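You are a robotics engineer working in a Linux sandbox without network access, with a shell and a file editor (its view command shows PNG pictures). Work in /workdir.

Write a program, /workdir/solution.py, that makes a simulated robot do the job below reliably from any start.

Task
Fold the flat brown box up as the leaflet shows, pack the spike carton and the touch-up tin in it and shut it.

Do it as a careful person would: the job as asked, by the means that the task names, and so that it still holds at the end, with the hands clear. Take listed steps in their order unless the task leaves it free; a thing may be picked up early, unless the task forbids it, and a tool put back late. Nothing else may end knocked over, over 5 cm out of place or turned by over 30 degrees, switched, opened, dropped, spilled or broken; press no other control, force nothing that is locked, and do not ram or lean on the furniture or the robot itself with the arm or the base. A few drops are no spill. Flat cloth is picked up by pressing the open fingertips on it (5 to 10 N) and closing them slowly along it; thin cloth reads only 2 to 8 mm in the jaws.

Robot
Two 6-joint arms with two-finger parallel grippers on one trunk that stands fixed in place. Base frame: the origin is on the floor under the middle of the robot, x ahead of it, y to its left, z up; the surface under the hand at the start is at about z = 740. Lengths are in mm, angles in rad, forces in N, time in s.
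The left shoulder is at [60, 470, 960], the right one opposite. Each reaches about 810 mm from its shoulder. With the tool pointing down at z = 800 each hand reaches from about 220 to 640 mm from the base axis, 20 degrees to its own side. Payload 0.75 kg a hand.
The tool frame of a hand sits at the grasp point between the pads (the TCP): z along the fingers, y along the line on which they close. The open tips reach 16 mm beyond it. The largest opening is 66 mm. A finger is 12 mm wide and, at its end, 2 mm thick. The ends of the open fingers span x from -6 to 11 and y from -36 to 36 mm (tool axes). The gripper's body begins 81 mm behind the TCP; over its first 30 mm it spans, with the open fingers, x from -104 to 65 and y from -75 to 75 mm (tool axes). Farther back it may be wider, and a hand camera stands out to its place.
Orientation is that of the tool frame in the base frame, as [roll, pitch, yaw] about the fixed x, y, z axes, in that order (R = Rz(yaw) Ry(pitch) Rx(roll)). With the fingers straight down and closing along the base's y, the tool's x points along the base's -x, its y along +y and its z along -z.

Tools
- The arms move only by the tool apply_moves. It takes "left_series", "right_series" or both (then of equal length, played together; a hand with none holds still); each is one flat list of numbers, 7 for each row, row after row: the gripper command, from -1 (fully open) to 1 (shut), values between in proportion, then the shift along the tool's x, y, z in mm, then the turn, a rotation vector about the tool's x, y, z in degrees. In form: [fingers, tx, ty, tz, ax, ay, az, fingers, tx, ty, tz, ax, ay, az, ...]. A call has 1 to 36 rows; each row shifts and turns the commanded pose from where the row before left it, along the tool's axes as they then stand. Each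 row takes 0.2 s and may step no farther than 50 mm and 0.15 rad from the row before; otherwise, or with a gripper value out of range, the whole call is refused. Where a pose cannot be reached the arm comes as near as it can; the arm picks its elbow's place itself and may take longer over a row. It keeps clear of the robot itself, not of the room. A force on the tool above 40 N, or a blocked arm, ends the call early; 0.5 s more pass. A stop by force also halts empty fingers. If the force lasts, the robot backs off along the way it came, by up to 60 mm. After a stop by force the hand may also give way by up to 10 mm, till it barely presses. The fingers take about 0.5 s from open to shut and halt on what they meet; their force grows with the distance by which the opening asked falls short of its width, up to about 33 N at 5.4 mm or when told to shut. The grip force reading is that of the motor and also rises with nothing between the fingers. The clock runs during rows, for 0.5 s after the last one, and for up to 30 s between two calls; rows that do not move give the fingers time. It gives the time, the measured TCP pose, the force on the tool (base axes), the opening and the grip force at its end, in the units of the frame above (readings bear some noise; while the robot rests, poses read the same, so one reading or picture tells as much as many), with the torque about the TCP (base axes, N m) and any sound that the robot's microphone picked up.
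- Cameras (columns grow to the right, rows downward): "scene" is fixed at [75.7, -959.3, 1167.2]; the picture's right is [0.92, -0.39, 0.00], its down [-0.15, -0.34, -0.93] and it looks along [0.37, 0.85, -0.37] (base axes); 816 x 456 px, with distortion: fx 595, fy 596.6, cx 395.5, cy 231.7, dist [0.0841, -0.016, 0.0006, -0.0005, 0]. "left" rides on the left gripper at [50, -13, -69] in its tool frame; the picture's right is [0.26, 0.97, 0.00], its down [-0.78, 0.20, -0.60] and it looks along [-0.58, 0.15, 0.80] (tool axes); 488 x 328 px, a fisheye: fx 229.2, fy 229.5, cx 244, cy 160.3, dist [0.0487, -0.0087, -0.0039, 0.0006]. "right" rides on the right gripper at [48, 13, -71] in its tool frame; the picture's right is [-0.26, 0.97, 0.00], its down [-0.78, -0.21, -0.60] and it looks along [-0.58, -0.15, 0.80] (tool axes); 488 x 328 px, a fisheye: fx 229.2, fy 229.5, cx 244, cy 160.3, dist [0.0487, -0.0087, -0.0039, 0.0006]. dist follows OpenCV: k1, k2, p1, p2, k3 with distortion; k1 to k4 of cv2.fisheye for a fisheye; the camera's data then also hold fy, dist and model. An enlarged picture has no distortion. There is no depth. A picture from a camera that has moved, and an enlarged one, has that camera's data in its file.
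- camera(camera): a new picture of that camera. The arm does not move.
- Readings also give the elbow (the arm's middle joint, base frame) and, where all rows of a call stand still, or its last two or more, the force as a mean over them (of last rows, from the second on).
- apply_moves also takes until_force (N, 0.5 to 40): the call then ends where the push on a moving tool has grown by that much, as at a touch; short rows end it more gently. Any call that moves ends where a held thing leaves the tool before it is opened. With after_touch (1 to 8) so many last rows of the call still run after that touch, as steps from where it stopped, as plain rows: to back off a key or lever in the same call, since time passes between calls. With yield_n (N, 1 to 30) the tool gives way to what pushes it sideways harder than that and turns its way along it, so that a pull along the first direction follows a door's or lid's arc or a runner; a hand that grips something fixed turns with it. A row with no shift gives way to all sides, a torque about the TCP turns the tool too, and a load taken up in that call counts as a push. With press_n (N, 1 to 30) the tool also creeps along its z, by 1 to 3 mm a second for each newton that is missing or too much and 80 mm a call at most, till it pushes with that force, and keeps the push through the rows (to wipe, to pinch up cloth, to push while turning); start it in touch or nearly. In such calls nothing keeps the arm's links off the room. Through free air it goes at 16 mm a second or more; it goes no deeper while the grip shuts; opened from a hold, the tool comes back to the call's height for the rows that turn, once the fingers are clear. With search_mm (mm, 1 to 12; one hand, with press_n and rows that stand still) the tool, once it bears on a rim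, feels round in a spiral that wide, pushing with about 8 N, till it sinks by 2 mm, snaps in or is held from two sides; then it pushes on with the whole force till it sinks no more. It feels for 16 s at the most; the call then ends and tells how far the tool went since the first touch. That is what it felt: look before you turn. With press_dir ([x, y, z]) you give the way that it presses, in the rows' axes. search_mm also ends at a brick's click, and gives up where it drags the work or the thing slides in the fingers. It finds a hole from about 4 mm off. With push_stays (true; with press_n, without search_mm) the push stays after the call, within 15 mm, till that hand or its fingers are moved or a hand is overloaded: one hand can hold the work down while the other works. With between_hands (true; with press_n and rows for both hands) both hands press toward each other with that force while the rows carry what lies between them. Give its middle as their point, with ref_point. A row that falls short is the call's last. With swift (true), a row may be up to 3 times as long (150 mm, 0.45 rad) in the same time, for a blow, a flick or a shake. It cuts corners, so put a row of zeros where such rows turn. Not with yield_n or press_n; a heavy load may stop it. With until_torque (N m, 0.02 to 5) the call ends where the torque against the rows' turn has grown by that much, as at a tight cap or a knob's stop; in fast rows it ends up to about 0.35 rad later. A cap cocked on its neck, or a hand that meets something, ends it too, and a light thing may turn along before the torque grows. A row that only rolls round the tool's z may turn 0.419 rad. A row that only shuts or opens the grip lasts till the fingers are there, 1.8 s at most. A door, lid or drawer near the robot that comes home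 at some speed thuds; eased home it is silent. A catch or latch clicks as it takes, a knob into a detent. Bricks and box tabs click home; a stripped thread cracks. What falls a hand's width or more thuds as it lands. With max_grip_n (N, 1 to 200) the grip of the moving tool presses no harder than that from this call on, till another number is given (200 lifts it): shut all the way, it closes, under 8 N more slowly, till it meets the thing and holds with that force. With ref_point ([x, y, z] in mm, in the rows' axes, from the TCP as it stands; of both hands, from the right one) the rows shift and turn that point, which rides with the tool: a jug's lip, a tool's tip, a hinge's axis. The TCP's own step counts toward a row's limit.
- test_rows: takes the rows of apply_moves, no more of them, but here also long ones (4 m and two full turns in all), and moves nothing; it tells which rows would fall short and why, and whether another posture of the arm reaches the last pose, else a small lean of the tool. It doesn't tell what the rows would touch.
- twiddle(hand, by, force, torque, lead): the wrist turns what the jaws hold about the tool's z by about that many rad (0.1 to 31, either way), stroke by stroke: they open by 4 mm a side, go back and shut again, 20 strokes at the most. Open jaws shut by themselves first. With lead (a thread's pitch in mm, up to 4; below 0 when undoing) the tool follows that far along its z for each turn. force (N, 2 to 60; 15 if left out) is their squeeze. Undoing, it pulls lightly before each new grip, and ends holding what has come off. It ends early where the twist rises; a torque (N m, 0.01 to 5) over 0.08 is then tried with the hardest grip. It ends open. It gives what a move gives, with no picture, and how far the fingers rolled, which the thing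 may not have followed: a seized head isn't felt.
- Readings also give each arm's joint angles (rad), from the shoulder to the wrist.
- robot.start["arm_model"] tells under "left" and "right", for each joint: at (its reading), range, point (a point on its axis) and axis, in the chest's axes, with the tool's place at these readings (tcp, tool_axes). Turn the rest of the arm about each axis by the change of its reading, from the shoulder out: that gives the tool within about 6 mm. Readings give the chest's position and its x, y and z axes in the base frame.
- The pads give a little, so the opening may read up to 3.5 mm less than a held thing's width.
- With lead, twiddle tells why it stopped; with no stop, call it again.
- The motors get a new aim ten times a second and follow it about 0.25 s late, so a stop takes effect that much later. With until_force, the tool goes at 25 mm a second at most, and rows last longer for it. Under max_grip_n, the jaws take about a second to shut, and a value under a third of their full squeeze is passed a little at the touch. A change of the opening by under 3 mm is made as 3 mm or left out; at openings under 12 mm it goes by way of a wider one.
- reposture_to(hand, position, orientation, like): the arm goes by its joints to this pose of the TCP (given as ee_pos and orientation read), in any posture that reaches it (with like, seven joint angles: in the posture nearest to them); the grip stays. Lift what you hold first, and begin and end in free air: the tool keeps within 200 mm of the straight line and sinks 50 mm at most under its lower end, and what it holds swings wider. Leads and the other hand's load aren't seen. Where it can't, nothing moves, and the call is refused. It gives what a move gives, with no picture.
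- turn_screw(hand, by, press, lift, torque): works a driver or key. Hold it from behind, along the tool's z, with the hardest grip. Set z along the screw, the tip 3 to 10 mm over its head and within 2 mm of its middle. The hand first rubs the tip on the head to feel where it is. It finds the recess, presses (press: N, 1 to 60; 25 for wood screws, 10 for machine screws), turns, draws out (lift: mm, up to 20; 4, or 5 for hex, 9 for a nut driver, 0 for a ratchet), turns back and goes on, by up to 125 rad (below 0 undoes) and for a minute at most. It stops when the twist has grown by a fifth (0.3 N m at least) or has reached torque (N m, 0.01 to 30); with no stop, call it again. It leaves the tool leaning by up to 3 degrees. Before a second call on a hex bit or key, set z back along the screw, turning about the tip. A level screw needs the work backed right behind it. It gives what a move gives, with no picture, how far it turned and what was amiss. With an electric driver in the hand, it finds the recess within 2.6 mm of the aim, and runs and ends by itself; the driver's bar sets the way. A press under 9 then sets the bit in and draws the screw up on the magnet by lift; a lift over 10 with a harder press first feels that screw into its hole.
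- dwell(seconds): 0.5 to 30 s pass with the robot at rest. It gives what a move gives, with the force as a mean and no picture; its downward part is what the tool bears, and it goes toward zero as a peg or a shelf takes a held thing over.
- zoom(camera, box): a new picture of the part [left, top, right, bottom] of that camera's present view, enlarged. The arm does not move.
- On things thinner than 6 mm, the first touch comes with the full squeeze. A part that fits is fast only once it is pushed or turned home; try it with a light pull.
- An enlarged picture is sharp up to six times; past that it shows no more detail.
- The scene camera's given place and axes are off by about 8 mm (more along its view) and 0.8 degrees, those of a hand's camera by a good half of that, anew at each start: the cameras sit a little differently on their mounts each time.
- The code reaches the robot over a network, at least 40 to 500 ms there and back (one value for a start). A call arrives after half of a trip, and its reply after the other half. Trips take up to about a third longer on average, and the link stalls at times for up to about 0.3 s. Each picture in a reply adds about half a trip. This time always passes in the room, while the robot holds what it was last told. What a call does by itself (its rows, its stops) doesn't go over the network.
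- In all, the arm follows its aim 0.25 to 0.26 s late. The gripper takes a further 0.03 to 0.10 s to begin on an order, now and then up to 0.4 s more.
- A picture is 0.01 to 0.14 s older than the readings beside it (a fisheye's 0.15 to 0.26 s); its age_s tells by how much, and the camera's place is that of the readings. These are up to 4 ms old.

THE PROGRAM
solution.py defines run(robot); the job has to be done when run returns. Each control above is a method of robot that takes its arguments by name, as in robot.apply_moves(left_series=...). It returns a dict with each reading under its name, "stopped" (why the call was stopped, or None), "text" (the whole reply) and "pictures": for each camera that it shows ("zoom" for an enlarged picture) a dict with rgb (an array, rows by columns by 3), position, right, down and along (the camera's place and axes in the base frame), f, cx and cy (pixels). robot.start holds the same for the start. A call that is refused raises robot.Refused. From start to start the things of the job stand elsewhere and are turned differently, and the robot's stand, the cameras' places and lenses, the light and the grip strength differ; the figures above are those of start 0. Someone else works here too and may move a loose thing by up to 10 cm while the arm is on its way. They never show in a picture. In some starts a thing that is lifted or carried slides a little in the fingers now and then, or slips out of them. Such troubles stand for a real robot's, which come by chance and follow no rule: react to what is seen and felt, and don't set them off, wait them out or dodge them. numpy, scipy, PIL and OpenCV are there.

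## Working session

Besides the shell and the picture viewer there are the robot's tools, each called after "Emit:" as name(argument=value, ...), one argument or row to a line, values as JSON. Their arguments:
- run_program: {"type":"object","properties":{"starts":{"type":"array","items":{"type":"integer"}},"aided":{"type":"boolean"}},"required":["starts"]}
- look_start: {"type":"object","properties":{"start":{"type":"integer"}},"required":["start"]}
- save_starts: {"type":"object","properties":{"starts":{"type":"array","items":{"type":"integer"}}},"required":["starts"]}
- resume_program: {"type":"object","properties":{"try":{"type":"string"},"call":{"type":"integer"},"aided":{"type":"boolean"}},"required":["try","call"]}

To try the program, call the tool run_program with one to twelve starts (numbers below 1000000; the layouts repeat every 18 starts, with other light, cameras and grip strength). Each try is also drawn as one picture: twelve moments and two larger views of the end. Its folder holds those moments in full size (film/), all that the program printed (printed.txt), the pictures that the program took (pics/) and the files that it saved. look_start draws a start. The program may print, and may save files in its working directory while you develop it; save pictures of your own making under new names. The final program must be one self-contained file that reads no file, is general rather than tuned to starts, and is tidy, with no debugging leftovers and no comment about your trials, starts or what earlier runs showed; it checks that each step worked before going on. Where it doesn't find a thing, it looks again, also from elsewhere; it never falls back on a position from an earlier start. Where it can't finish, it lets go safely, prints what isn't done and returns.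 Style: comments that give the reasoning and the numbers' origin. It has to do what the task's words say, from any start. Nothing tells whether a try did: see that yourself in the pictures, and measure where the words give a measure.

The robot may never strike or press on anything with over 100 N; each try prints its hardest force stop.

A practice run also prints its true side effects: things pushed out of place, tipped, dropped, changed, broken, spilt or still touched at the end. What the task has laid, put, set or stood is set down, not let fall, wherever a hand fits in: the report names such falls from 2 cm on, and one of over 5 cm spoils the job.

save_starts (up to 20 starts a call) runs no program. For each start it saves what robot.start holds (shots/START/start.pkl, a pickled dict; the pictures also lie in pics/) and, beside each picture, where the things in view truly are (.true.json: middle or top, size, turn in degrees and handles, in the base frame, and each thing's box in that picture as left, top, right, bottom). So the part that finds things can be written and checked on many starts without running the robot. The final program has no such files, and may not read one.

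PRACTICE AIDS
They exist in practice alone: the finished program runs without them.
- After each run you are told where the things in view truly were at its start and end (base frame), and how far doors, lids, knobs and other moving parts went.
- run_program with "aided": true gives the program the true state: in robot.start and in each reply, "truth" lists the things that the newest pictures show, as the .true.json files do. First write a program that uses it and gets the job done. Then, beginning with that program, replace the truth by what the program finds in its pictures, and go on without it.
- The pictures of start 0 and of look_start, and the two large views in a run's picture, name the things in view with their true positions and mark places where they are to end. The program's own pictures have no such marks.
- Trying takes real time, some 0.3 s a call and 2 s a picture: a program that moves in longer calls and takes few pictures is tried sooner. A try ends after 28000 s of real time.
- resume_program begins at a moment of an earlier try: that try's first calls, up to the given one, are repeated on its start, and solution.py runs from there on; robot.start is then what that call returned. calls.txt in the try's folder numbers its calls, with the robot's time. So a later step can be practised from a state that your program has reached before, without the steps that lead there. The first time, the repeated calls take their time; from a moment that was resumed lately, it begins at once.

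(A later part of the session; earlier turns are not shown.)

```bash
cd /workdir; ls; wc -l src/*.py; cat dev/mk.sh dev/final.sh dev/sum.sh
```

```text
__pycache__
data
dev
pics
runs
shots
solution.py
src
start0
   112 src/a_maths.py
    85 src/b_arm.py
   141 src/c_motion.py
   100 src/d_blank.py
   113 src/e_vision.py
   264 src/f_plan.py
   130 src/g_sight.py
   108 src/g_sight2.py
    98 src/h_items.py
   151 src/i_plan2.py
   299 src/j_worker.py
   309 src/k_job.py
    73 src/l_run.py
  1983 total
#!/bin/bash
# mk.sh ["python for CFG.update(...)"] [extra dev file]: src/* plus dev parts -> solution.py
cd /workdir; cat src/[a-z]_*.py dev/z_dev.py dev/x3.py $2 > solution.py; echo "CFG.update($1)" >> solution.py; python3 -m py_compile solution.py
#!/bin/bash
# final.sh: the clean program -> solution.py
cd /workdir; python3 - <<'P'
import glob,re
s=''.join(open(f).read() for f in sorted(glob.glob('src/[a-z]_*.py')))
s=s.replace("    def note(self, *words):\n        pass\n\n","")
s=re.sub(r"except Trouble as trouble:\n( +)self\.note\([^\n]*\n(?!\1)",r"except Trouble:\n\1pass\n",s)
s=re.sub(r"(?m)^ +self\.note\(.*\n","",s)
assert 'note(' not in s
open('solution.py','w').write(s)
P
python3 -m py_compile solution.py; wc solution.py
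#!/bin/bash
# sum.sh RUN: one line per start
for d in $(ls -d /workdir/runs/$1_*/ | sort -V); do echo -n "$(basename $d): "; grep -E "====|trouble|^end|Error|Trouble:|^RESULT|lost|stuck|moved" $d/log.txt | sed -E 's/ +t=[0-9]+ real=[0-9]+$//; s/^[0-9]+ ==== //; s/ \|.*//; s/\(the readings.*//; s/ side//; s/back ear/be/; s/front ear/fe/; s/spike //; s/touch-up //; s/stopped in row [0-9]+ //; s/the force on the tool passed its limit at//' | cut -c1-90 | tr '\n' ';'; echo; done
```

```bash
cd /workdir; cat src/a_maths.py src/b_arm.py src/c_motion.py
```

```text
import re
from collections import namedtuple
from functools import cache, partial
from itertools import product

import cv2
import numpy as np
from scipy.linalg import block_diag
from scipy.ndimage import binary_fill_holes, distance_transform_edt
from scipy.spatial import KDTree
from scipy.spatial.distance import cdist
from scipy.spatial.transform import Rotation

TABLE = 740.0                   # height of the bench top
UP = np.array([0.0, 0.0, 1.0])
HANDS = ('left', 'right')
OTHER = {'left': 'right', 'right': 'left'}


class Trouble(Exception):
    """A step did not go as planned; the hands back off and the job is looked at anew."""


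# ---------------------------------------------------------------- poses (4 x 4, mm and degrees)

def unit(v):
    v = np.asarray(v, float)
    return v / np.linalg.norm(v)


def cs(deg):
    return np.cos(np.radians(deg)), np.sin(np.radians(deg))


def dot(a, b):
    return (a * b).sum(-1)


def cross(a, b):
    return a[..., [1, 2, 0]] * b[..., [2, 0, 1]] - a[..., [2, 0, 1]] * b[..., [1, 2, 0]]


def turned(vector):
    """Rotation matrix of a rotation vector."""
    return cv2.Rodrigues(np.radians(np.asarray(vector, float)))[0]


def rot(axis, deg):
    return turned(unit(axis) * deg)


def rotvec(R):
    return np.degrees(Rotation.from_matrix(R).as_rotvec())


def pose(R, p):
    T = np.eye(4)
    T[:3, :3], T[:3, 3] = R, p
    return T


def inv(T):
    return pose(T[:3, :3].T, -T[:3, :3].T @ T[:3, 3])


def xf(T, points):
    return np.asarray(points, float) @ T[:3, :3].T + T[:3, 3]


def about(point, R):
    return pose(R, point - R @ point)


def moved(T, shift):
    return pose(T[:3, :3], T[:3, 3] + shift)


def rise(T, height):
    return moved(T, height * UP)


def on_table(x, y, yaw):
    return pose(rot(UP, yaw), [x, y, TABLE])


def place_of(T):
    return np.array([T[0, 3], T[1, 3], np.degrees(np.arctan2(T[1, 0], T[0, 0]))])


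def between(A, B, share):
    R = A[:3, :3] @ turned(share * rotvec(A[:3, :3].T @ B[:3, :3]))
    return pose(R, A[:3, 3] + share * (B[:3, 3] - A[:3, 3]))


def apart(A, B, mm, deg):
    """Distance of two poses in steps of at most mm and deg."""
    turn = np.linalg.norm(rotvec(A[:3, :3].T @ B[:3, :3]))
    return max(np.linalg.norm(A[:3, 3] - B[:3, 3]) / mm, turn / deg)


def frame(z, y):
    """Axes with this z, and y as near as can be to the one given."""
    z = unit(z)
    y = unit(np.asarray(y, float) - z * (z @ y))
    return np.column_stack([cross(y, z), y, z])


def lean(toward, deg):
    """Direction that points down, leaning by deg toward a level direction."""
    c, s = cs(deg)
    return np.r_[s * unit(toward[:2]), -c]


# ---------------------------------------------------------------- one arm's geometry
# Lengths from the arm model: shoulder to elbow, elbow to wrist, wrist to TCP. The joints are taken as
# waist azimuth, upper arm elevation, elbow bend, forearm roll, wrist pitch and wrist roll.

SHOULDER = {'left': np.array([60.0, 470, 960]), 'right': np.array([60.0, -470, 960])}
UPPER, FORE, HAND = 305.9, 300.0, 200.0
TIP = 16.0                      # the fingertips' reach beyond the TCP
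OPEN, SHUT = 66.0, 0.0          # openings of the jaws
STIFFNESS = np.array([60.0, 290, 300, 24, 140, 12])         # N m / rad, measured by pressing on the bench
STICTION = np.array([0.15, 0.8, 0.4, 0.2, 0.3, 0.15])       # degrees that each joint stays behind its command


def bearing(azimuth, elevation):
    return np.stack([np.cos(elevation) * np.cos(azimuth), np.cos(elevation) * np.sin(azimuth), np.sin(elevation)], -1)


def wrist_of(hand, T):
    """From the shoulder to the wrist. Like `joints` and `ease`, it takes one pose or an array of them."""
    return T[..., :3, 3] - HAND * T[..., :3, 2] - SHOULDER[hand]


def joints(hand, T):
    y, z, wrist = T[..., :3, 1], T[..., :3, 2], wrist_of(hand, T)
    d, azimuth = np.sqrt(dot(wrist, wrist)), np.arctan2(wrist[..., 1], wrist[..., 0])
    up = np.arcsin(wrist[..., 2] / d) + np.arccos(np.minimum((d * d + UPPER ** 2 - FORE ** 2) / (2 * d * UPPER), 1))
    bend = np.arccos(np.minimum((d * d - UPPER ** 2 - FORE ** 2) / (2 * UPPER * FORE), 1))
    along, aside = bearing(azimuth, up - bend), bearing(azimuth + np.pi / 2, 0 * d)
    above = cross(along, aside)
    pitch, roll = np.arccos(np.clip(dot(z, along), -1, 1)), np.arctan2(dot(z, aside), -dot(z, above))
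    axis = np.cos(roll)[..., None] * aside + np.sin(roll)[..., None] * above
    return np.degrees([azimuth, up, bend, roll, pitch, np.arctan2(dot(cross(axis, y), z), dot(axis, y))])


def tool_at(hand, q):
    azimuth, up, bend, roll, pitch, spin = np.radians(q)
    along, aside = bearing(azimuth, up - bend), bearing(azimuth + np.pi / 2, 0)
    axis = np.cos(roll) * aside + np.sin(roll) * cross(along, aside)
    z = np.cos(pitch) * along + np.sin(pitch) * cross(axis, along)
    y = np.cos(spin) * axis + np.sin(spin) * cross(z, axis)
    return pose(np.column_stack([cross(y, z), y, z]), SHOULDER[hand] + UPPER * bearing(azimuth, up) + FORE * along + HAND * z)


def bent(hand, T, change):
    """The pose T after this change of the joints."""
    q = joints(hand, T)
    return tool_at(hand, q + change) @ inv(tool_at(hand, q)) @ T


def tip_of(T):
    return T[..., :3, 3] + TIP * T[..., :3, 2]


def yielding(hand, q, force):
    """Degrees by which each joint gives way to a force on the fingertips."""
    here = tip_of(tool_at(hand, q))
    levers = np.array([tip_of(tool_at(hand, q + 0.01 * e)) - here for e in np.eye(6)]) / np.radians(0.01)
    return np.degrees(levers @ force / 1000 / STIFFNESS)


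def give(hand, T, force):
    """How far the soft arm gives way to a force on the fingertips."""
    q = joints(hand, T)
    return np.linalg.norm(tip_of(tool_at(hand, q + 0.01 * yielding(hand, q, force))) - tip_of(tool_at(hand, q))) / 0.01


def ease(hand, T):
    """Roughly the mm left to the arm's limits: full stretch, joint stops and the straight wrist."""
    _, up, _, roll, pitch, spin = joints(hand, T)
    d = np.linalg.norm(wrist_of(hand, T), axis=-1)
    return np.min([595 - d, d - 180, 6 * (up - 11), 2 * (pitch - 18), 2 * (120 - pitch),
                   2 * (110 - abs(roll)), 2 * (165 - abs(spin))], 0)


def tip_pose(p, z, y):
    """The pose with the middle of the fingertips at p."""
    R = frame(z, y)
    return pose(R, np.asarray(p, float) - TIP * R[:, 2])


def finger_pose(p, z, side, flip, opening=OPEN):
    """The pose with the tip of the finger on that side at p; flip says which way round the hand is."""
    T = tip_pose(p, z, flip * np.asarray(side, float))
    return moved(T, -flip * opening / 2 * T[:3, 1] - 2 * T[:3, 0])


# ---------------------------------------------------------------- moving both arms

class Arms:
    """Turns poses into rows. The joints are soft and sticky, so each command leads its aim by what
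    the joints will lag and by what they will give under the load that the hand is to push with.

    Poses and forces, in and out, are true ones in `frame`, which is the box's; `offset` holds how far
    each joint truly stands from its reading."""

    def __init__(self, robot):
        self.robot, self.reply, self.heard = robot, robot.start, ''
        self.frame, self.offset = np.eye(4), {h: np.zeros(6) for h in HANDS}
        self.opening = {h: float(robot.start[h + '_gripper_width']) for h in HANDS}
        self.rest()

    def rest(self):
        """After a stop the robot's commands are where the hands are."""
        self.sent = {h: self.read(h) for h in HANDS}
        self.goal = dict(self.sent)
        self.load = {h: np.zeros(3) for h in HANDS}
        self.drag = {h: np.zeros(6) for h in HANDS}

    def read(self, hand):
        return pose(Rotation.from_euler('xyz', self.reply[hand + '_orientation']).as_matrix(), self.reply[hand + '_ee_pos'])

    def true(self, hand, T):
        return inv(self.frame) @ bent(hand, T, self.offset[hand])

    def as_read(self, hand, T):
        return bent(hand, self.frame @ T, -self.offset[hand])

    def at(self, hand):
        return self.true(hand, self.read(hand))

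    def aim(self, hand):
        return self.true(hand, self.goal[hand])

    def tip(self, hand):
        return tip_of(self.at(hand))

    def force(self, hand):
        """The force that the hand is meant to exert."""
        return self.frame[:3, :3].T @ self.load[hand]

    def width(self, hand):
        return self.reply[hand + '_gripper_width']

    def command(self, hand, load):
        q = joints(hand, self.goal[hand])
        return tool_at(hand, q + STICTION * self.drag[hand] + yielding(hand, q, load))

    def path(self, ways, step, turn, swing):
        """Cuts the ways into rows of (pose, opening); the k-th entries of both hands are reached together."""
        now = {h: (self.goal[h], self.opening[h]) for h in ways}
        rows = []
        for k in range(max(map(len, ways.values()))):
            lines, count = {}, 1
            for h, way in ways.items():
                entry = way[min(k, len(way) - 1)]
                T, opening = entry if isinstance(entry, tuple) else (None, entry) if np.isscalar(entry) else (entry, now[h][1])
                start, end = now[h][0], now[h][0] if T is None else self.as_read(h, T)
                if swing:
                    ends = joints(h, start), joints(h, end)
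                    lines[h] = lambda t, h=h, q=ends: tool_at(h, q[0] + t * (q[1] - q[0]))
                else:
                    lines[h] = lambda t, a=start, b=end: between(a, b, t)
                marks = [lines[h](t) for t in np.linspace(0, 1, 11 if swing else 2)]
                longest = max(apart(a, b, step, turn) for a, b in zip(marks, marks[1:]))
                count = max(count, int(np.ceil((len(marks) - 1) * longest - 1e-6)))
                now[h] = end, opening
            rows += [{h: (lines[h]((i + 1) / count), now[h][1]) for h in ways} for i in range(count)]
        return rows

    def go(self, ways, step=30.0, turn=7.0, hold=0, swing=False, push=None, press=None, along=-UP, free=False, **options):
        """ways: for each hand a list of poses, openings or (pose, opening), or one of these.

        push: the force that a hand is to exert by the end. press: the robot keeps this force `along` a
        direction by itself. free: the move ends in free air, so what is left of the error is made up
        for in the next move. swing: go by the joints instead of in a straight line."""
        rows = self.path({h: w if isinstance(w, list) else [w] for h, w in ways.items()}, step, turn, swing)
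        want = {h: self.frame[:3, :3] @ push[h] if h in (push or ()) else self.load[h] for h in ways}
        pressing = {}
        if press:
            # The robot takes one direction in tool axes for both hands, so two hands get their mean.
            way = unit(sum(self.goal[h][:3, :3].T @ self.frame[:3, :3] @ along for h in ways))
            pressing = {h: self.goal[h][:3, :3] @ way for h in ways}
            want = {h: w + (press - w @ pressing[h]) * pressing[h] for h, w in want.items()}
            options.update(press_n=press, press_dir=way.tolist())
        commands = []
        for k, row in enumerate(rows + rows[-1:] * hold):
            for h, (T, opening) in row.items():
                if not press:
                    self.drag[h] = np.clip(self.drag[h] + (joints(h, T) - joints(h, self.goal[h])) / 0.3, -1, 1)
                self.goal[h], self.opening[h] = T, opening
                self.load[h] = self.load[h] + (want[h] - self.load[h]) / max(len(rows) - k, 1)
            commands.append({h: (self.command(h, self.load[h]), self.opening[h]) for h in row})
        self.send(commands, pressing, options)
        for h in ways:
            off = self.read(h)[:3, 3] - self.goal[h][:3, 3]
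            if press:
                self.goal[h] = moved(self.goal[h], (off @ pressing[h]) * pressing[h])
                self.sent[h] = self.command(h, self.load[h])
            elif free:
                self.sent[h] = moved(self.sent[h], off)

    def send(self, commands, pressing, options):
        carrying, slips = options.pop('carrying', False), 0
        while commands:
            series, played, before = {h + '_series': [] for h in commands[0]}, [], dict(self.sent)
            while commands and len(played) < 36:
                parts = int(max(apart(self.sent[h], T, 46, 8.2) for h, (T, _) in commands[0].items())) + 1
                for h, (T, opening) in commands[0].items():
                    T, R = between(self.sent[h], T, 1 / parts), self.sent[h][:3, :3]
                    shift, self.sent[h] = T[:3, 3] - self.sent[h][:3, 3], T
                    if pressing:
                        shift -= (shift @ pressing[h]) * pressing[h]
                    grip = float(np.clip(1 - 2 * opening / OPEN, -1, 1))
                    series[h + '_series'] += [grip, *(R.T @ shift).tolist(), *rotvec(R.T @ T[:3, :3]).tolist()]
                played.append(commands.pop(0) if parts == 1 else commands[0])
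            try:
                self.reply = self.robot.apply_moves(**series, **options)
            except self.robot.Refused as refusal:
                self.rest()
                self.sent = before
                raise Trouble(refusal) from refusal
            self.heard += ' '.join(re.findall(r'heard: (.*)', self.reply['text']))
            why = self.reply['stopped'] or ('out of reach' if 'out of reach' in self.reply['text'] else None)
            if not why:
                continue
            row, slips = re.search(r'row (\d+)', why), slips + 1
            if 'left the tool' not in why or carrying or not row or slips > 5:
                self.rest()
                raise Trouble(why)
            # Card that slides out from between the fingers counts as a lost load. Nothing is wrong then,
            # but the stop has taken the push off both hands, so that is put back before going on.
            self.sent = {h: self.read(h) for h in HANDS}
            idle = {h: (self.command(h, 0.85 * self.load[h]), self.opening[h]) for h in HANDS if not pressing}
            commands = played[int(row[1]) - 1:] + commands
            commands = [{**idle, **each} for each in commands[:1] + commands]
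```

```bash
cd /workdir; cat src/d_blank.py src/f_plan.py
```

```text
# ---------------------------------------------------------------- the box
# Box frame: origin under the middle of the floor, y toward the lid, z up. The outlines are those of
# the flat blank, measured in rectified pictures; the card is 3 mm thick and bends about its middle.

CARD = 3.0
HALF_W, HALF_D, WALL = 86.5, 81.5, 53.0         # floor's half width and half depth, walls' height
LID_AT, FLAP_AT, WING_AT = 134.6, 287.5, 82.0   # creases of lid, flap and wings
EAR_AT = 78.3


def mirrored(outline):
    return [(-x, y) for x, y in outline][::-1]


def whole(half):
    return half + mirrored(half)


def make_panels():
    """name: (parent, point on the crease, direction away from the crease, outline)"""
    panels = {
        'floor': (None, (0, HALF_D), (0, -1), whole([(HALF_W, -HALF_D), (HALF_W, HALF_D)])),
        'front': ('floor', (0, -HALF_D), (0, -1), whole([(HALF_W, -134.6), (HALF_W, -HALF_D)])),
        'top': ('front', (0, -134.6), (0, -1), whole([(81.5, -141.5), (81.5, -134.6)])),
        'inner': ('top', (0, -141.5), (0, -1), whole([(79.5, -191), (81.5, -141.5)])),
        'back': (None, (0, HALF_D), (0, 1), whole([(HALF_W, HALF_D), (HALF_W, LID_AT)])),
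        'lid': ('back', (0, LID_AT), (0, 1), whole([(82.5, LID_AT), (82.5, FLAP_AT)])),
        'flap': ('lid', (0, FLAP_AT), (0, 1), whole([(78, FLAP_AT), (66, 333.5)]))}
    side = [(HALF_W, -EAR_AT), (139.5, -EAR_AT), (139.5, EAR_AT), (HALF_W, EAR_AT)]
    ear = [(89, EAR_AT), (137, EAR_AT), (137, 118), (127, 136.5), (89, 136.5)]
    wing = [(WING_AT, 141), (92, 142), (104, 151), (114, 163), (128.5, 190), (128.5, 264), (WING_AT, 281)]
    for sign, tag, flip in ((1, '+', list), (-1, '-', mirrored)):
        panels['side' + tag] = ('floor', (sign * HALF_W, 0), (sign, 0), flip(side))
        panels['front ear' + tag] = ('side' + tag, (sign * 113, -EAR_AT), (0, -1), flip([(x, -y) for x, y in ear]))
        panels['back ear' + tag] = ('side' + tag, (sign * 113, EAR_AT), (0, 1), flip(ear))
        panels['wing' + tag] = ('lid', (sign * WING_AT, 227), (sign, 0), flip(wing))
    return panels


PANELS = make_panels()


def placed(angles):
    """Where each panel's flat coordinates lie in the box frame at these fold angles.

    The floor and the back wall share a crease that lies on the bench; their angles count from the bench."""
    out = {None: np.eye(4)}
    for name, (parent, crease, away, _) in PANELS.items():
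        out[name] = out[parent]
        if angles.get(name):
            out[name] = out[parent] @ about(np.array([*crease, CARD / 2]), rot([away[1], -away[0], 0], angles[name]))
    return out


def rim(outline, step):
    """Points along an outline, each with the outline's direction there."""
    corners = np.array(outline, float)
    points, ways = [], []
    for a, b in zip(corners, np.roll(corners, -1, 0)):
        n = int(np.linalg.norm(b - a) / step) + 1
        points += [a + (b - a) * (i + 0.5) / n for i in range(n)]
        ways += [unit(b - a)] * n
    return np.pad(points, ((0, 0), (0, 1))), np.pad(ways, ((0, 0), (0, 1)))


def spread(outline, step):
    """Points all over a panel, in the middle of the card."""
    corners = np.array(outline, np.float32)
    (x0, y0), (x1, y1) = corners.min(0), corners.max(0)
    inner = [(x, y) for x in np.arange(x0 + step, x1 - step / 2, step) for y in np.arange(y0 + step, y1 - step / 2, step)
             if cv2.pointPolygonTest(corners, (x, y), False) > 0]
    flat = np.vstack([corners, rim(outline, step)[0][:, :2], np.reshape(inner, (-1, 2))])
    return np.c_[flat, np.full(len(flat), CARD / 2)]


SPREAD = {name: spread(panel[3], 12) for name, panel in PANELS.items()}
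RIM, RIM_WAY = np.concatenate([rim(panel[3], 6) for panel in PANELS.values()], 1)
RIM_PANEL = np.concatenate([[k] * len(rim(panel[3], 6)[0]) for k, panel in enumerate(PANELS.values())])
RINGS = [np.pad(np.vstack([np.linspace(a, b, int(np.hypot(*np.subtract(a, b)) / 15) + 2)[:-1]
                           for a, b in zip(panel[3], panel[3][1:] + panel[3][:1])]), ((0, 0), (0, 1)))
         for panel in PANELS.values()]


def posed(B, angles):
    """The poses of all panels in the base frame, as an array."""
    where = placed(angles)
    return B @ np.array([where[name] for name in PANELS])


def lying(where, panels, flat):
    """Where these flat points of these panels lie."""
    return np.einsum('nij,nj->ni', where[panels, :3, :3], flat) + where[panels, :3, 3]


def card(angles, skip=(), above=6):
    """Points of the card that stand higher than `above` over the bench."""
    where = placed(angles)
    points = np.vstack([xf(where[name], SPREAD[name]) for name in PANELS if name not in skip])
    return points[points[:, 2] > above]

# ---------------------------------------------------------------- choosing poses
# A margin is roughly the mm left to the nearest limit of an arm or to the nearest thing in its way.

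AMPLE = 35.0                    # more margin than this is no better
# The hand as balls (x, y, z, radius; tool frame), from the given spans and from pictures of the other hand.
FINGER_BALLS = np.array([(2, 2, 12, 5), (2, 4, 2, 7), (1, 8, -12, 10), (7, 13, -32, 12), (-7, 13, -32, 12),
                         (14, 15, -55, 14), (-14, 15, -55, 14), (16, 18, -75, 16), (-16, 18, -75, 16)], float)
BODY_BALLS = np.array([(x, y, -97, 18) for x in (-12, 12) for y in (-58, -30, 0, 30, 58)]
                      + [(56, 0, -74, 24), (40, 0, -100, 22), (-80, 0, -112, 30), (-50, 0, -115, 28),
                         (0, 0, -130, 44), (0, 0, -165, 42), (0, 0, -200, 44)], float)
TIPS, FINGERS = 4, 18           # how many of the first balls are the fingertips, and the fingers
ALL_LEANS = [(0, 0)] + [(tilt, azimuth) for tilt in (12, 24, 36, 44) for azimuth in range(0, 360, 30)]


def body(hand, T, opening):
    """Balls around the hand and the forearm (base frame), for one pose or an array of them."""
    finger = FINGER_BALLS + [0, opening / 2, 0, 0]
    balls = np.vstack([np.stack([finger, finger * [1, -1, 1, 1]], 1).reshape(-1, 4), BODY_BALLS])
    centres = balls[:, :3] @ np.swapaxes(T[..., :3, :3], -1, -2) + T[..., None, :3, 3]
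    azimuth, up, bend = np.radians(joints(hand, T)[:3])
    forearm = centres[..., -1:, :] - np.array([[50], [100], [150], [200]]) * bearing(azimuth, up - bend)[..., None, :]
    centres = np.concatenate([centres, forearm], -2)
    return np.concatenate([centres, np.broadcast_to(np.r_[balls[:, 3], [36] * 4][:, None], (*centres.shape[:-1], 1))], -1)


def gap(balls, others):
    """Least distance of each set of balls from other balls, or from points."""
    if not len(others):
        return np.full(balls.shape[:-2], 99.0)
    d = cdist(balls[..., :3].reshape(-1, 3), others[:, :3]) - (others[:, 3] if others.shape[1] > 3 else 0)
    return (d.min(1).reshape(balls.shape[:-1]) - balls[..., 3]).min(-1)


def room(balls):
    """Clearance from the bench (but for the fingers), the robot's base plate and the leaflet, which leans back."""
    x, _, z, r = np.moveaxis(balls, -1, 0)
    plate = np.hypot(np.maximum(x - 177, 0), np.maximum(z - 835, 0)) - r
    return np.minimum((z - r - TABLE)[..., FINGERS:].min(-1), np.minimum(plate, 690 + 0.3 * (z - TABLE) - x - r).min(-1))


def margin(hand, keys, points=(), skip=0):
    """The margin over some (pose, opening) in the base frame, and the balls that they take up."""
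    poses = np.array([T for T, _ in keys])
    least = min(ease(hand, poses).min(), AMPLE)
    if least < -15 or np.abs(np.diff(joints(hand, poses)[5])).max(initial=0) > 150:
        return -99.0, None
    balls = np.array([body(hand, T, opening) for T, opening in keys])
    return min(least, room(balls).min(), gap(balls[:, skip:], np.asarray(points)).min()), balls.reshape(-1, 4)


def poker(hand, tips, points, others=None, floor=-15.0, leans=ALL_LEANS, skip=0):
    """The best fixed orientation for a shut hand whose tip has to visit these places (base frame).

    For each place there are the points of card and the other hand's balls to keep clear of."""
    tips = np.array(tips, float)
    rolls = np.arange(-150, 181, 30)
    plain = np.array([frame(lean(cs(azimuth), tilt), cross(UP, tips[0] - SHOULDER[hand])) for tilt, azimuth in leans])
    R = (plain[:, None] @ np.array([rot(UP, roll) for roll in rolls])).reshape(-1, 3, 3)
    cost = (np.array(leans)[:, :1] / 12 + abs(rolls) / 90).ravel()
    T = np.tile(np.eye(4), (len(R), len(tips), 1, 1))
    T[..., :3, :3], T[..., :3, 3] = R[:, None], tips - TIP * R[:, None, :, 2]
    bound = np.minimum(ease(hand, T).min(1), AMPLE) - cost
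    best, order = (floor, None), np.argsort(-bound)
    for some in np.split(order, range(24, len(order), 24)):
        if bound[some[0]] <= best[0]:
            break
        balls = body(hand, T[some], SHUT)
        score = np.minimum(bound[some], room(balls).min(1) - cost[some])
        for k in range(len(tips)):
            if others is not None and score.max() > best[0]:
                score = np.minimum(score, gap(balls[:, k], others[k]) - 10 - cost[some])
            if score.max() > best[0]:
                score = np.minimum(score, gap(balls[:, k, skip:], points[k]) + 12 - cost[some])
        if score.max() > best[0]:
            best = score.max(), R[some[score.argmax()]]
    return best


def pair(B, options, spots, points, things, force=None):
    """Picks the working hand, its option, and the pose in which the other hand holds the card down.

    options: (cost, key poses with openings, the option), in the box frame B like the holder's spots, the
    points of standing card and the force. Returns the margin and (hand, option, holder's pose)."""
    ranked, points = [], np.vstack([xf(B, points), things])
    for cost, keys, option in options:
        keys = [(B @ T, opening) for T, opening in keys]
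        for hand in HANDS:
            m, balls = margin(hand, keys, things)
            if m > -15 and force is not None:
                # The robot calls an arm blocked once it trails its command by about 75 mm.
                m = min(m, 72 - give(hand, keys[0][0], B[:3, :3] @ force))
            ranked.append((m - cost, hand, balls, option))
    best = -15.0, None
    for m, hand, balls, option in sorted(ranked, key=lambda entry: -entry[0])[:8]:
        for cost, spot in spots(option):
            if m > best[0]:
                k, R = poker(OTHER[hand], [xf(B, spot)], [points], [balls], best[0] + cost)
                if R is not None:
                    best = min(m, k - cost), (hand, option, inv(B) @ pose(R, xf(B, spot) - TIP * R[:, 2]))
    return best


class Across:
    """Poses of an open hand whose outer finger works across a panel's crease.

    along: place along the crease; side: the hand's sideways lean; flip: which way round it is."""

    def __init__(self, name, along, side, flip):
        _, crease, away, outline = PANELS[name]
        self.out, self.side, self.flip, self.level = np.array([*away, 0.0]), side, flip, 0.0
        self.aside = cross(self.out, UP)
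        self.origin = np.array([*crease, 0]) + along * self.aside
        self.depth = max((np.array(outline) - crease) @ away)
        # A sideways lean lifts one corner of the fingertip; skewed like this, the low corner meets the edge.
        self.across = self.out + (name != 'front') * np.sign(side) * cs(11)[1] * self.aside

    def __call__(self, out, z, tilt=12, opening=OPEN):
        tip = self.origin + out * self.out + (z + self.level) * UP
        return finger_pose(tip, rot(self.out, self.side) @ lean(-self.out, tilt), self.across, self.flip, opening), opening

    def arc(self, angle, radius, lead=0.0, tilt=12, opening=OPEN):
        return self(radius * cs(angle)[0], radius * cs(angle)[1] + lead, tilt, opening)

    def behind(self, distance, aside=0.0):
        """A spot on the card on the other side of the crease."""
        return self.origin - distance * self.out + aside * self.aside + CARD * UP


def plan_fold(B, angles, things, name):
    options = []
    for along in (-20, 0, 20) if name.startswith('wing') else (-36, 0, 36):
        for side in (-24, -12, 0, 12, 24):
            for flip in (1, -1):
                at = Across(name, along, side, flip)
                r = at.depth
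                keys = [at(r + 10, 0), at(0.6 * r, 0.8 * r), at(-10, 0.8 * r, 22, 45), at(-0.6 * r, 0.4 * r, 30, 25)]
                options.append((abs(side) / 5, keys, at))
    # Farther than 100 mm from the crease, the holder lets the card between them bow up.
    spots = lambda at: [(0, at.behind(80)), (1, at.behind(100)), (3, at.behind(95, 15)), (3, at.behind(95, -15))]
    points = np.vstack([card({**angles, name: angle}) for angle in (90, 135)])
    return pair(B, options, spots, points, things, 15 * at.out)


def plan_ear(B, angles, things, name):
    sx, sy = (1 if name.endswith('+') else -1), (1 if name.startswith('back') else -1)

    def grip(angle, inward, flip):
        """The jaws around the ear, 34 mm from its crease and 24 mm up, with the ear at this angle."""
        c, s = cs(angle)
        middle = [sx * (HALF_W - inward - 34 * s), sy * (EAR_AT + 34 * c), 24]
        c, s = cs(max(angle, -6))
        return tip_pose(middle, -UP, [flip * sx * c, flip * sy * s, 0])

    options = [(0, [(grip(angle, 0, flip), 20) for angle in (-27, 30, 65, 100, 141)], partial(grip, flip=flip)) for flip in (1, -1)]
    spots = [(0, (-sx * 25, -sy * 40, CARD)), (1, (0, -sy * 55, CARD)), (2, (-sx * 25, -sy * 60, CARD))]
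    return pair(B, options, lambda _: spots, card(angles, skip=[name]), things)


def side_grip(sx, y, tilt, flip):
    """The jaws around a standing side, leaning along it."""
    return tip_pose([sx * 85, y, 35], lean([0, 1], tilt), [flip, 0, 0])


def plan_prise(B, angles, things):
    """One hand grips a side; the other works on the front wall's edge near that side, lest the tray twist."""
    hand, best = 'left' if B[1, 1] < 0 else 'right', (-15.0, None)
    for sx in 1, -1:
        ways = [Across('front', -58 * sx, side, flip) for side in (0, -10, 10, -20, 20) for flip in (1, -1)]
        keys = lambda at: [at(114, 3, 36), at(87, 4, 36), at(51, 60, 36)]
        m, front = alone(B, [(abs(at.side) / 4, keys(at), at) for at in ways], np.zeros((0, 3)), things, [hand])
        if front:
            taken = np.vstack([body(hand, B @ T, opening) for T, opening in keys(front[1])])
            for y, tilt, flip in product((-30, 0), (0, -12, -24, -36), (1, -1)):
                grip = side_grip(sx, y, tilt, flip)
                k, balls = margin(OTHER[hand], [(B @ grip, 40), (B @ rise(grip, 30), 40)], things)
                if k > best[0]:
                    best = max(best, (min(m, k, gap(balls, taken) - 10), (*front, grip)), key=lambda entry: entry[0])
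    return best


def plan_front(B, angles, things):
    keys = [(124, 6, 30, 66), (33, 52, 24, 60), (-30, 57, 20, 45),
            (85, 105, 40, 50), (90, 37, 40, 50), (7, 37, 40, 50), (2, 10, 0, 30)]
    ways = [(abs(side) / 4 + abs(along) / 4, Across('front', along, side, flip))
            for along in (-10, 0, 10) for side in (-20, -10, 0, 10, 20) for flip in (1, -1)]
    spots = lambda at: [(0, at.behind(100)), (1, at.behind(100, 30)), (1, at.behind(100, -30))]
    return pair(B, [(cost, [at(*key) for key in keys], at) for cost, at in ways], spots, card({**angles, 'front': 90}), things)


def alone(B, options, points, things, hands=HANDS, skip=TIPS):
    """Picks hand and option, as `pair` does, for work that takes one hand."""
    best, points = (-15.0, None), np.vstack([xf(B, points), things])
    for cost, keys, option in options:
        for hand in hands:
            m = margin(hand, [(B @ T, opening) for T, opening in keys], points, skip)[0] - cost
            if m > best[0]:
                best = m, (hand, option)
    return best


def from_front(y, z, tilt, swing, flip):
    """A shut hand in the box's middle plane that leans in from the front, swung aside by `swing`."""
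    return tip_pose([0, y, z], rot([0, 1, 0], swing) @ lean([0, 1], tilt), [0, flip, 0])


def plan_lock(B, angles, things):
    ways = [(abs(swing) / 2, partial(from_front, tilt=42, swing=swing, flip=flip)) for swing in (0, -10, 10) for flip in (1, -1)]
    return alone(B, [(cost, [(at(-60, 75), SHUT), (at(-60, 45), SHUT)], at) for cost, at in ways], np.zeros((0, 3)), things)


def on_front(tray, out=0.0):
    """A spot on the outside of the front wall, high enough to tip the tray by."""
    return xf(placed({'floor': tray})['floor'], [0, -83 - out, 36])


def plan_tip(B, angles, things):
    hand = 'left' if B[1, 1] < 0 else 'right'
    trays, spot = (0, 45, 90), xf(B, [0, 116, CARD])
    points = [np.vstack([xf(B, card({**angles, 'floor': tray})), things]) for tray in trays]
    toward = place_of(B)[2] + 90
    leans = lambda azimuth, tilts: [(tilt, azimuth + turn) for tilt in tilts for turn in (-30, -15, 0, 15, 30)]
    tips = [xf(B, on_front(tray)) for tray in trays]
    m, R = poker(hand, tips, points, leans=leans(toward, (38,)), skip=2 * TIPS)
    if R is None:
        return m, None
    balls = np.vstack([body(hand, pose(R, tip - TIP * R[:, 2]), SHUT) for tip in tips])
    k, holder = poker(OTHER[hand], [spot], [np.vstack(points)], [balls], leans=leans(toward + 180, (24, 36, 44)))
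    return min(m, k), None if holder is None else (hand, B[:3, :3].T @ R, inv(B) @ pose(holder, spot - TIP * holder[:, 2]))


def plan_lower(B, angles, things, change):
    options = []
    for sx, flip, tilt in product((1, -1), (1, -1), (0, 18)):
        grip = side_grip(sx, -30, tilt, flip)
        poses = placed(angles)['floor'] @ grip, grip, change @ grip
        options.append((0, [(T, 40) for T in poses], grip))
    return alone(B, options, np.zeros((0, 3)), things)


def on_lid(back, lid, radius):
    """A spot on the outside of the lid, this far from its crease."""
    return xf(placed({'back': back, 'lid': lid})['lid'], [0, LID_AT + radius, -1])


def on_flap(lid, flap):
    """The middle of the flap's outside, with the back wall upright."""
    return xf(placed({'back': 90, 'lid': lid, 'flap': flap})['flap'], [0, FLAP_AT + 25, -1])


def fork(spot, aside, flip):
    """An open hand behind the box: one fingertip on the lid, the other lower, where the back wall will be."""
    return finger_pose(spot + [aside, 0, 0], lean([0, -1], 38), [0, -1, 0], flip)


def plan_shut(B, angles, things):
    hand, nothing = 'left' if B[1, 1] < 0 else 'right', np.zeros((0, 3))
    spots = [on_lid(angles['back'], 0, 135) + [0, 30, -20], on_lid(74, 9, 120), on_lid(90, 16, 65), on_lid(90, 90, 50)]
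    forks = [(abs(aside) / 10, partial(fork, aside=aside, flip=flip)) for aside in (0, -25, 25) for flip in (1, -1)]
    m, rear = alone(B, [(cost, [(at(spot), OPEN) for spot in spots], at) for cost, at in forks], nothing, things, [OTHER[hand]])
    keys = [(-86, 42, 45), (-112, 122, 45), (-60, 62, 45), (-47, 110, 20), (-47, 50, 20)]
    bars = [partial(from_front, swing=0, flip=flip) for flip in (1, -1)]
    k, front = alone(B, [(0, [(at(*key), SHUT) for key in keys], at) for at in bars], nothing, things, [hand])
    return min(m, k), rear and front and (*rear, front[1])
```

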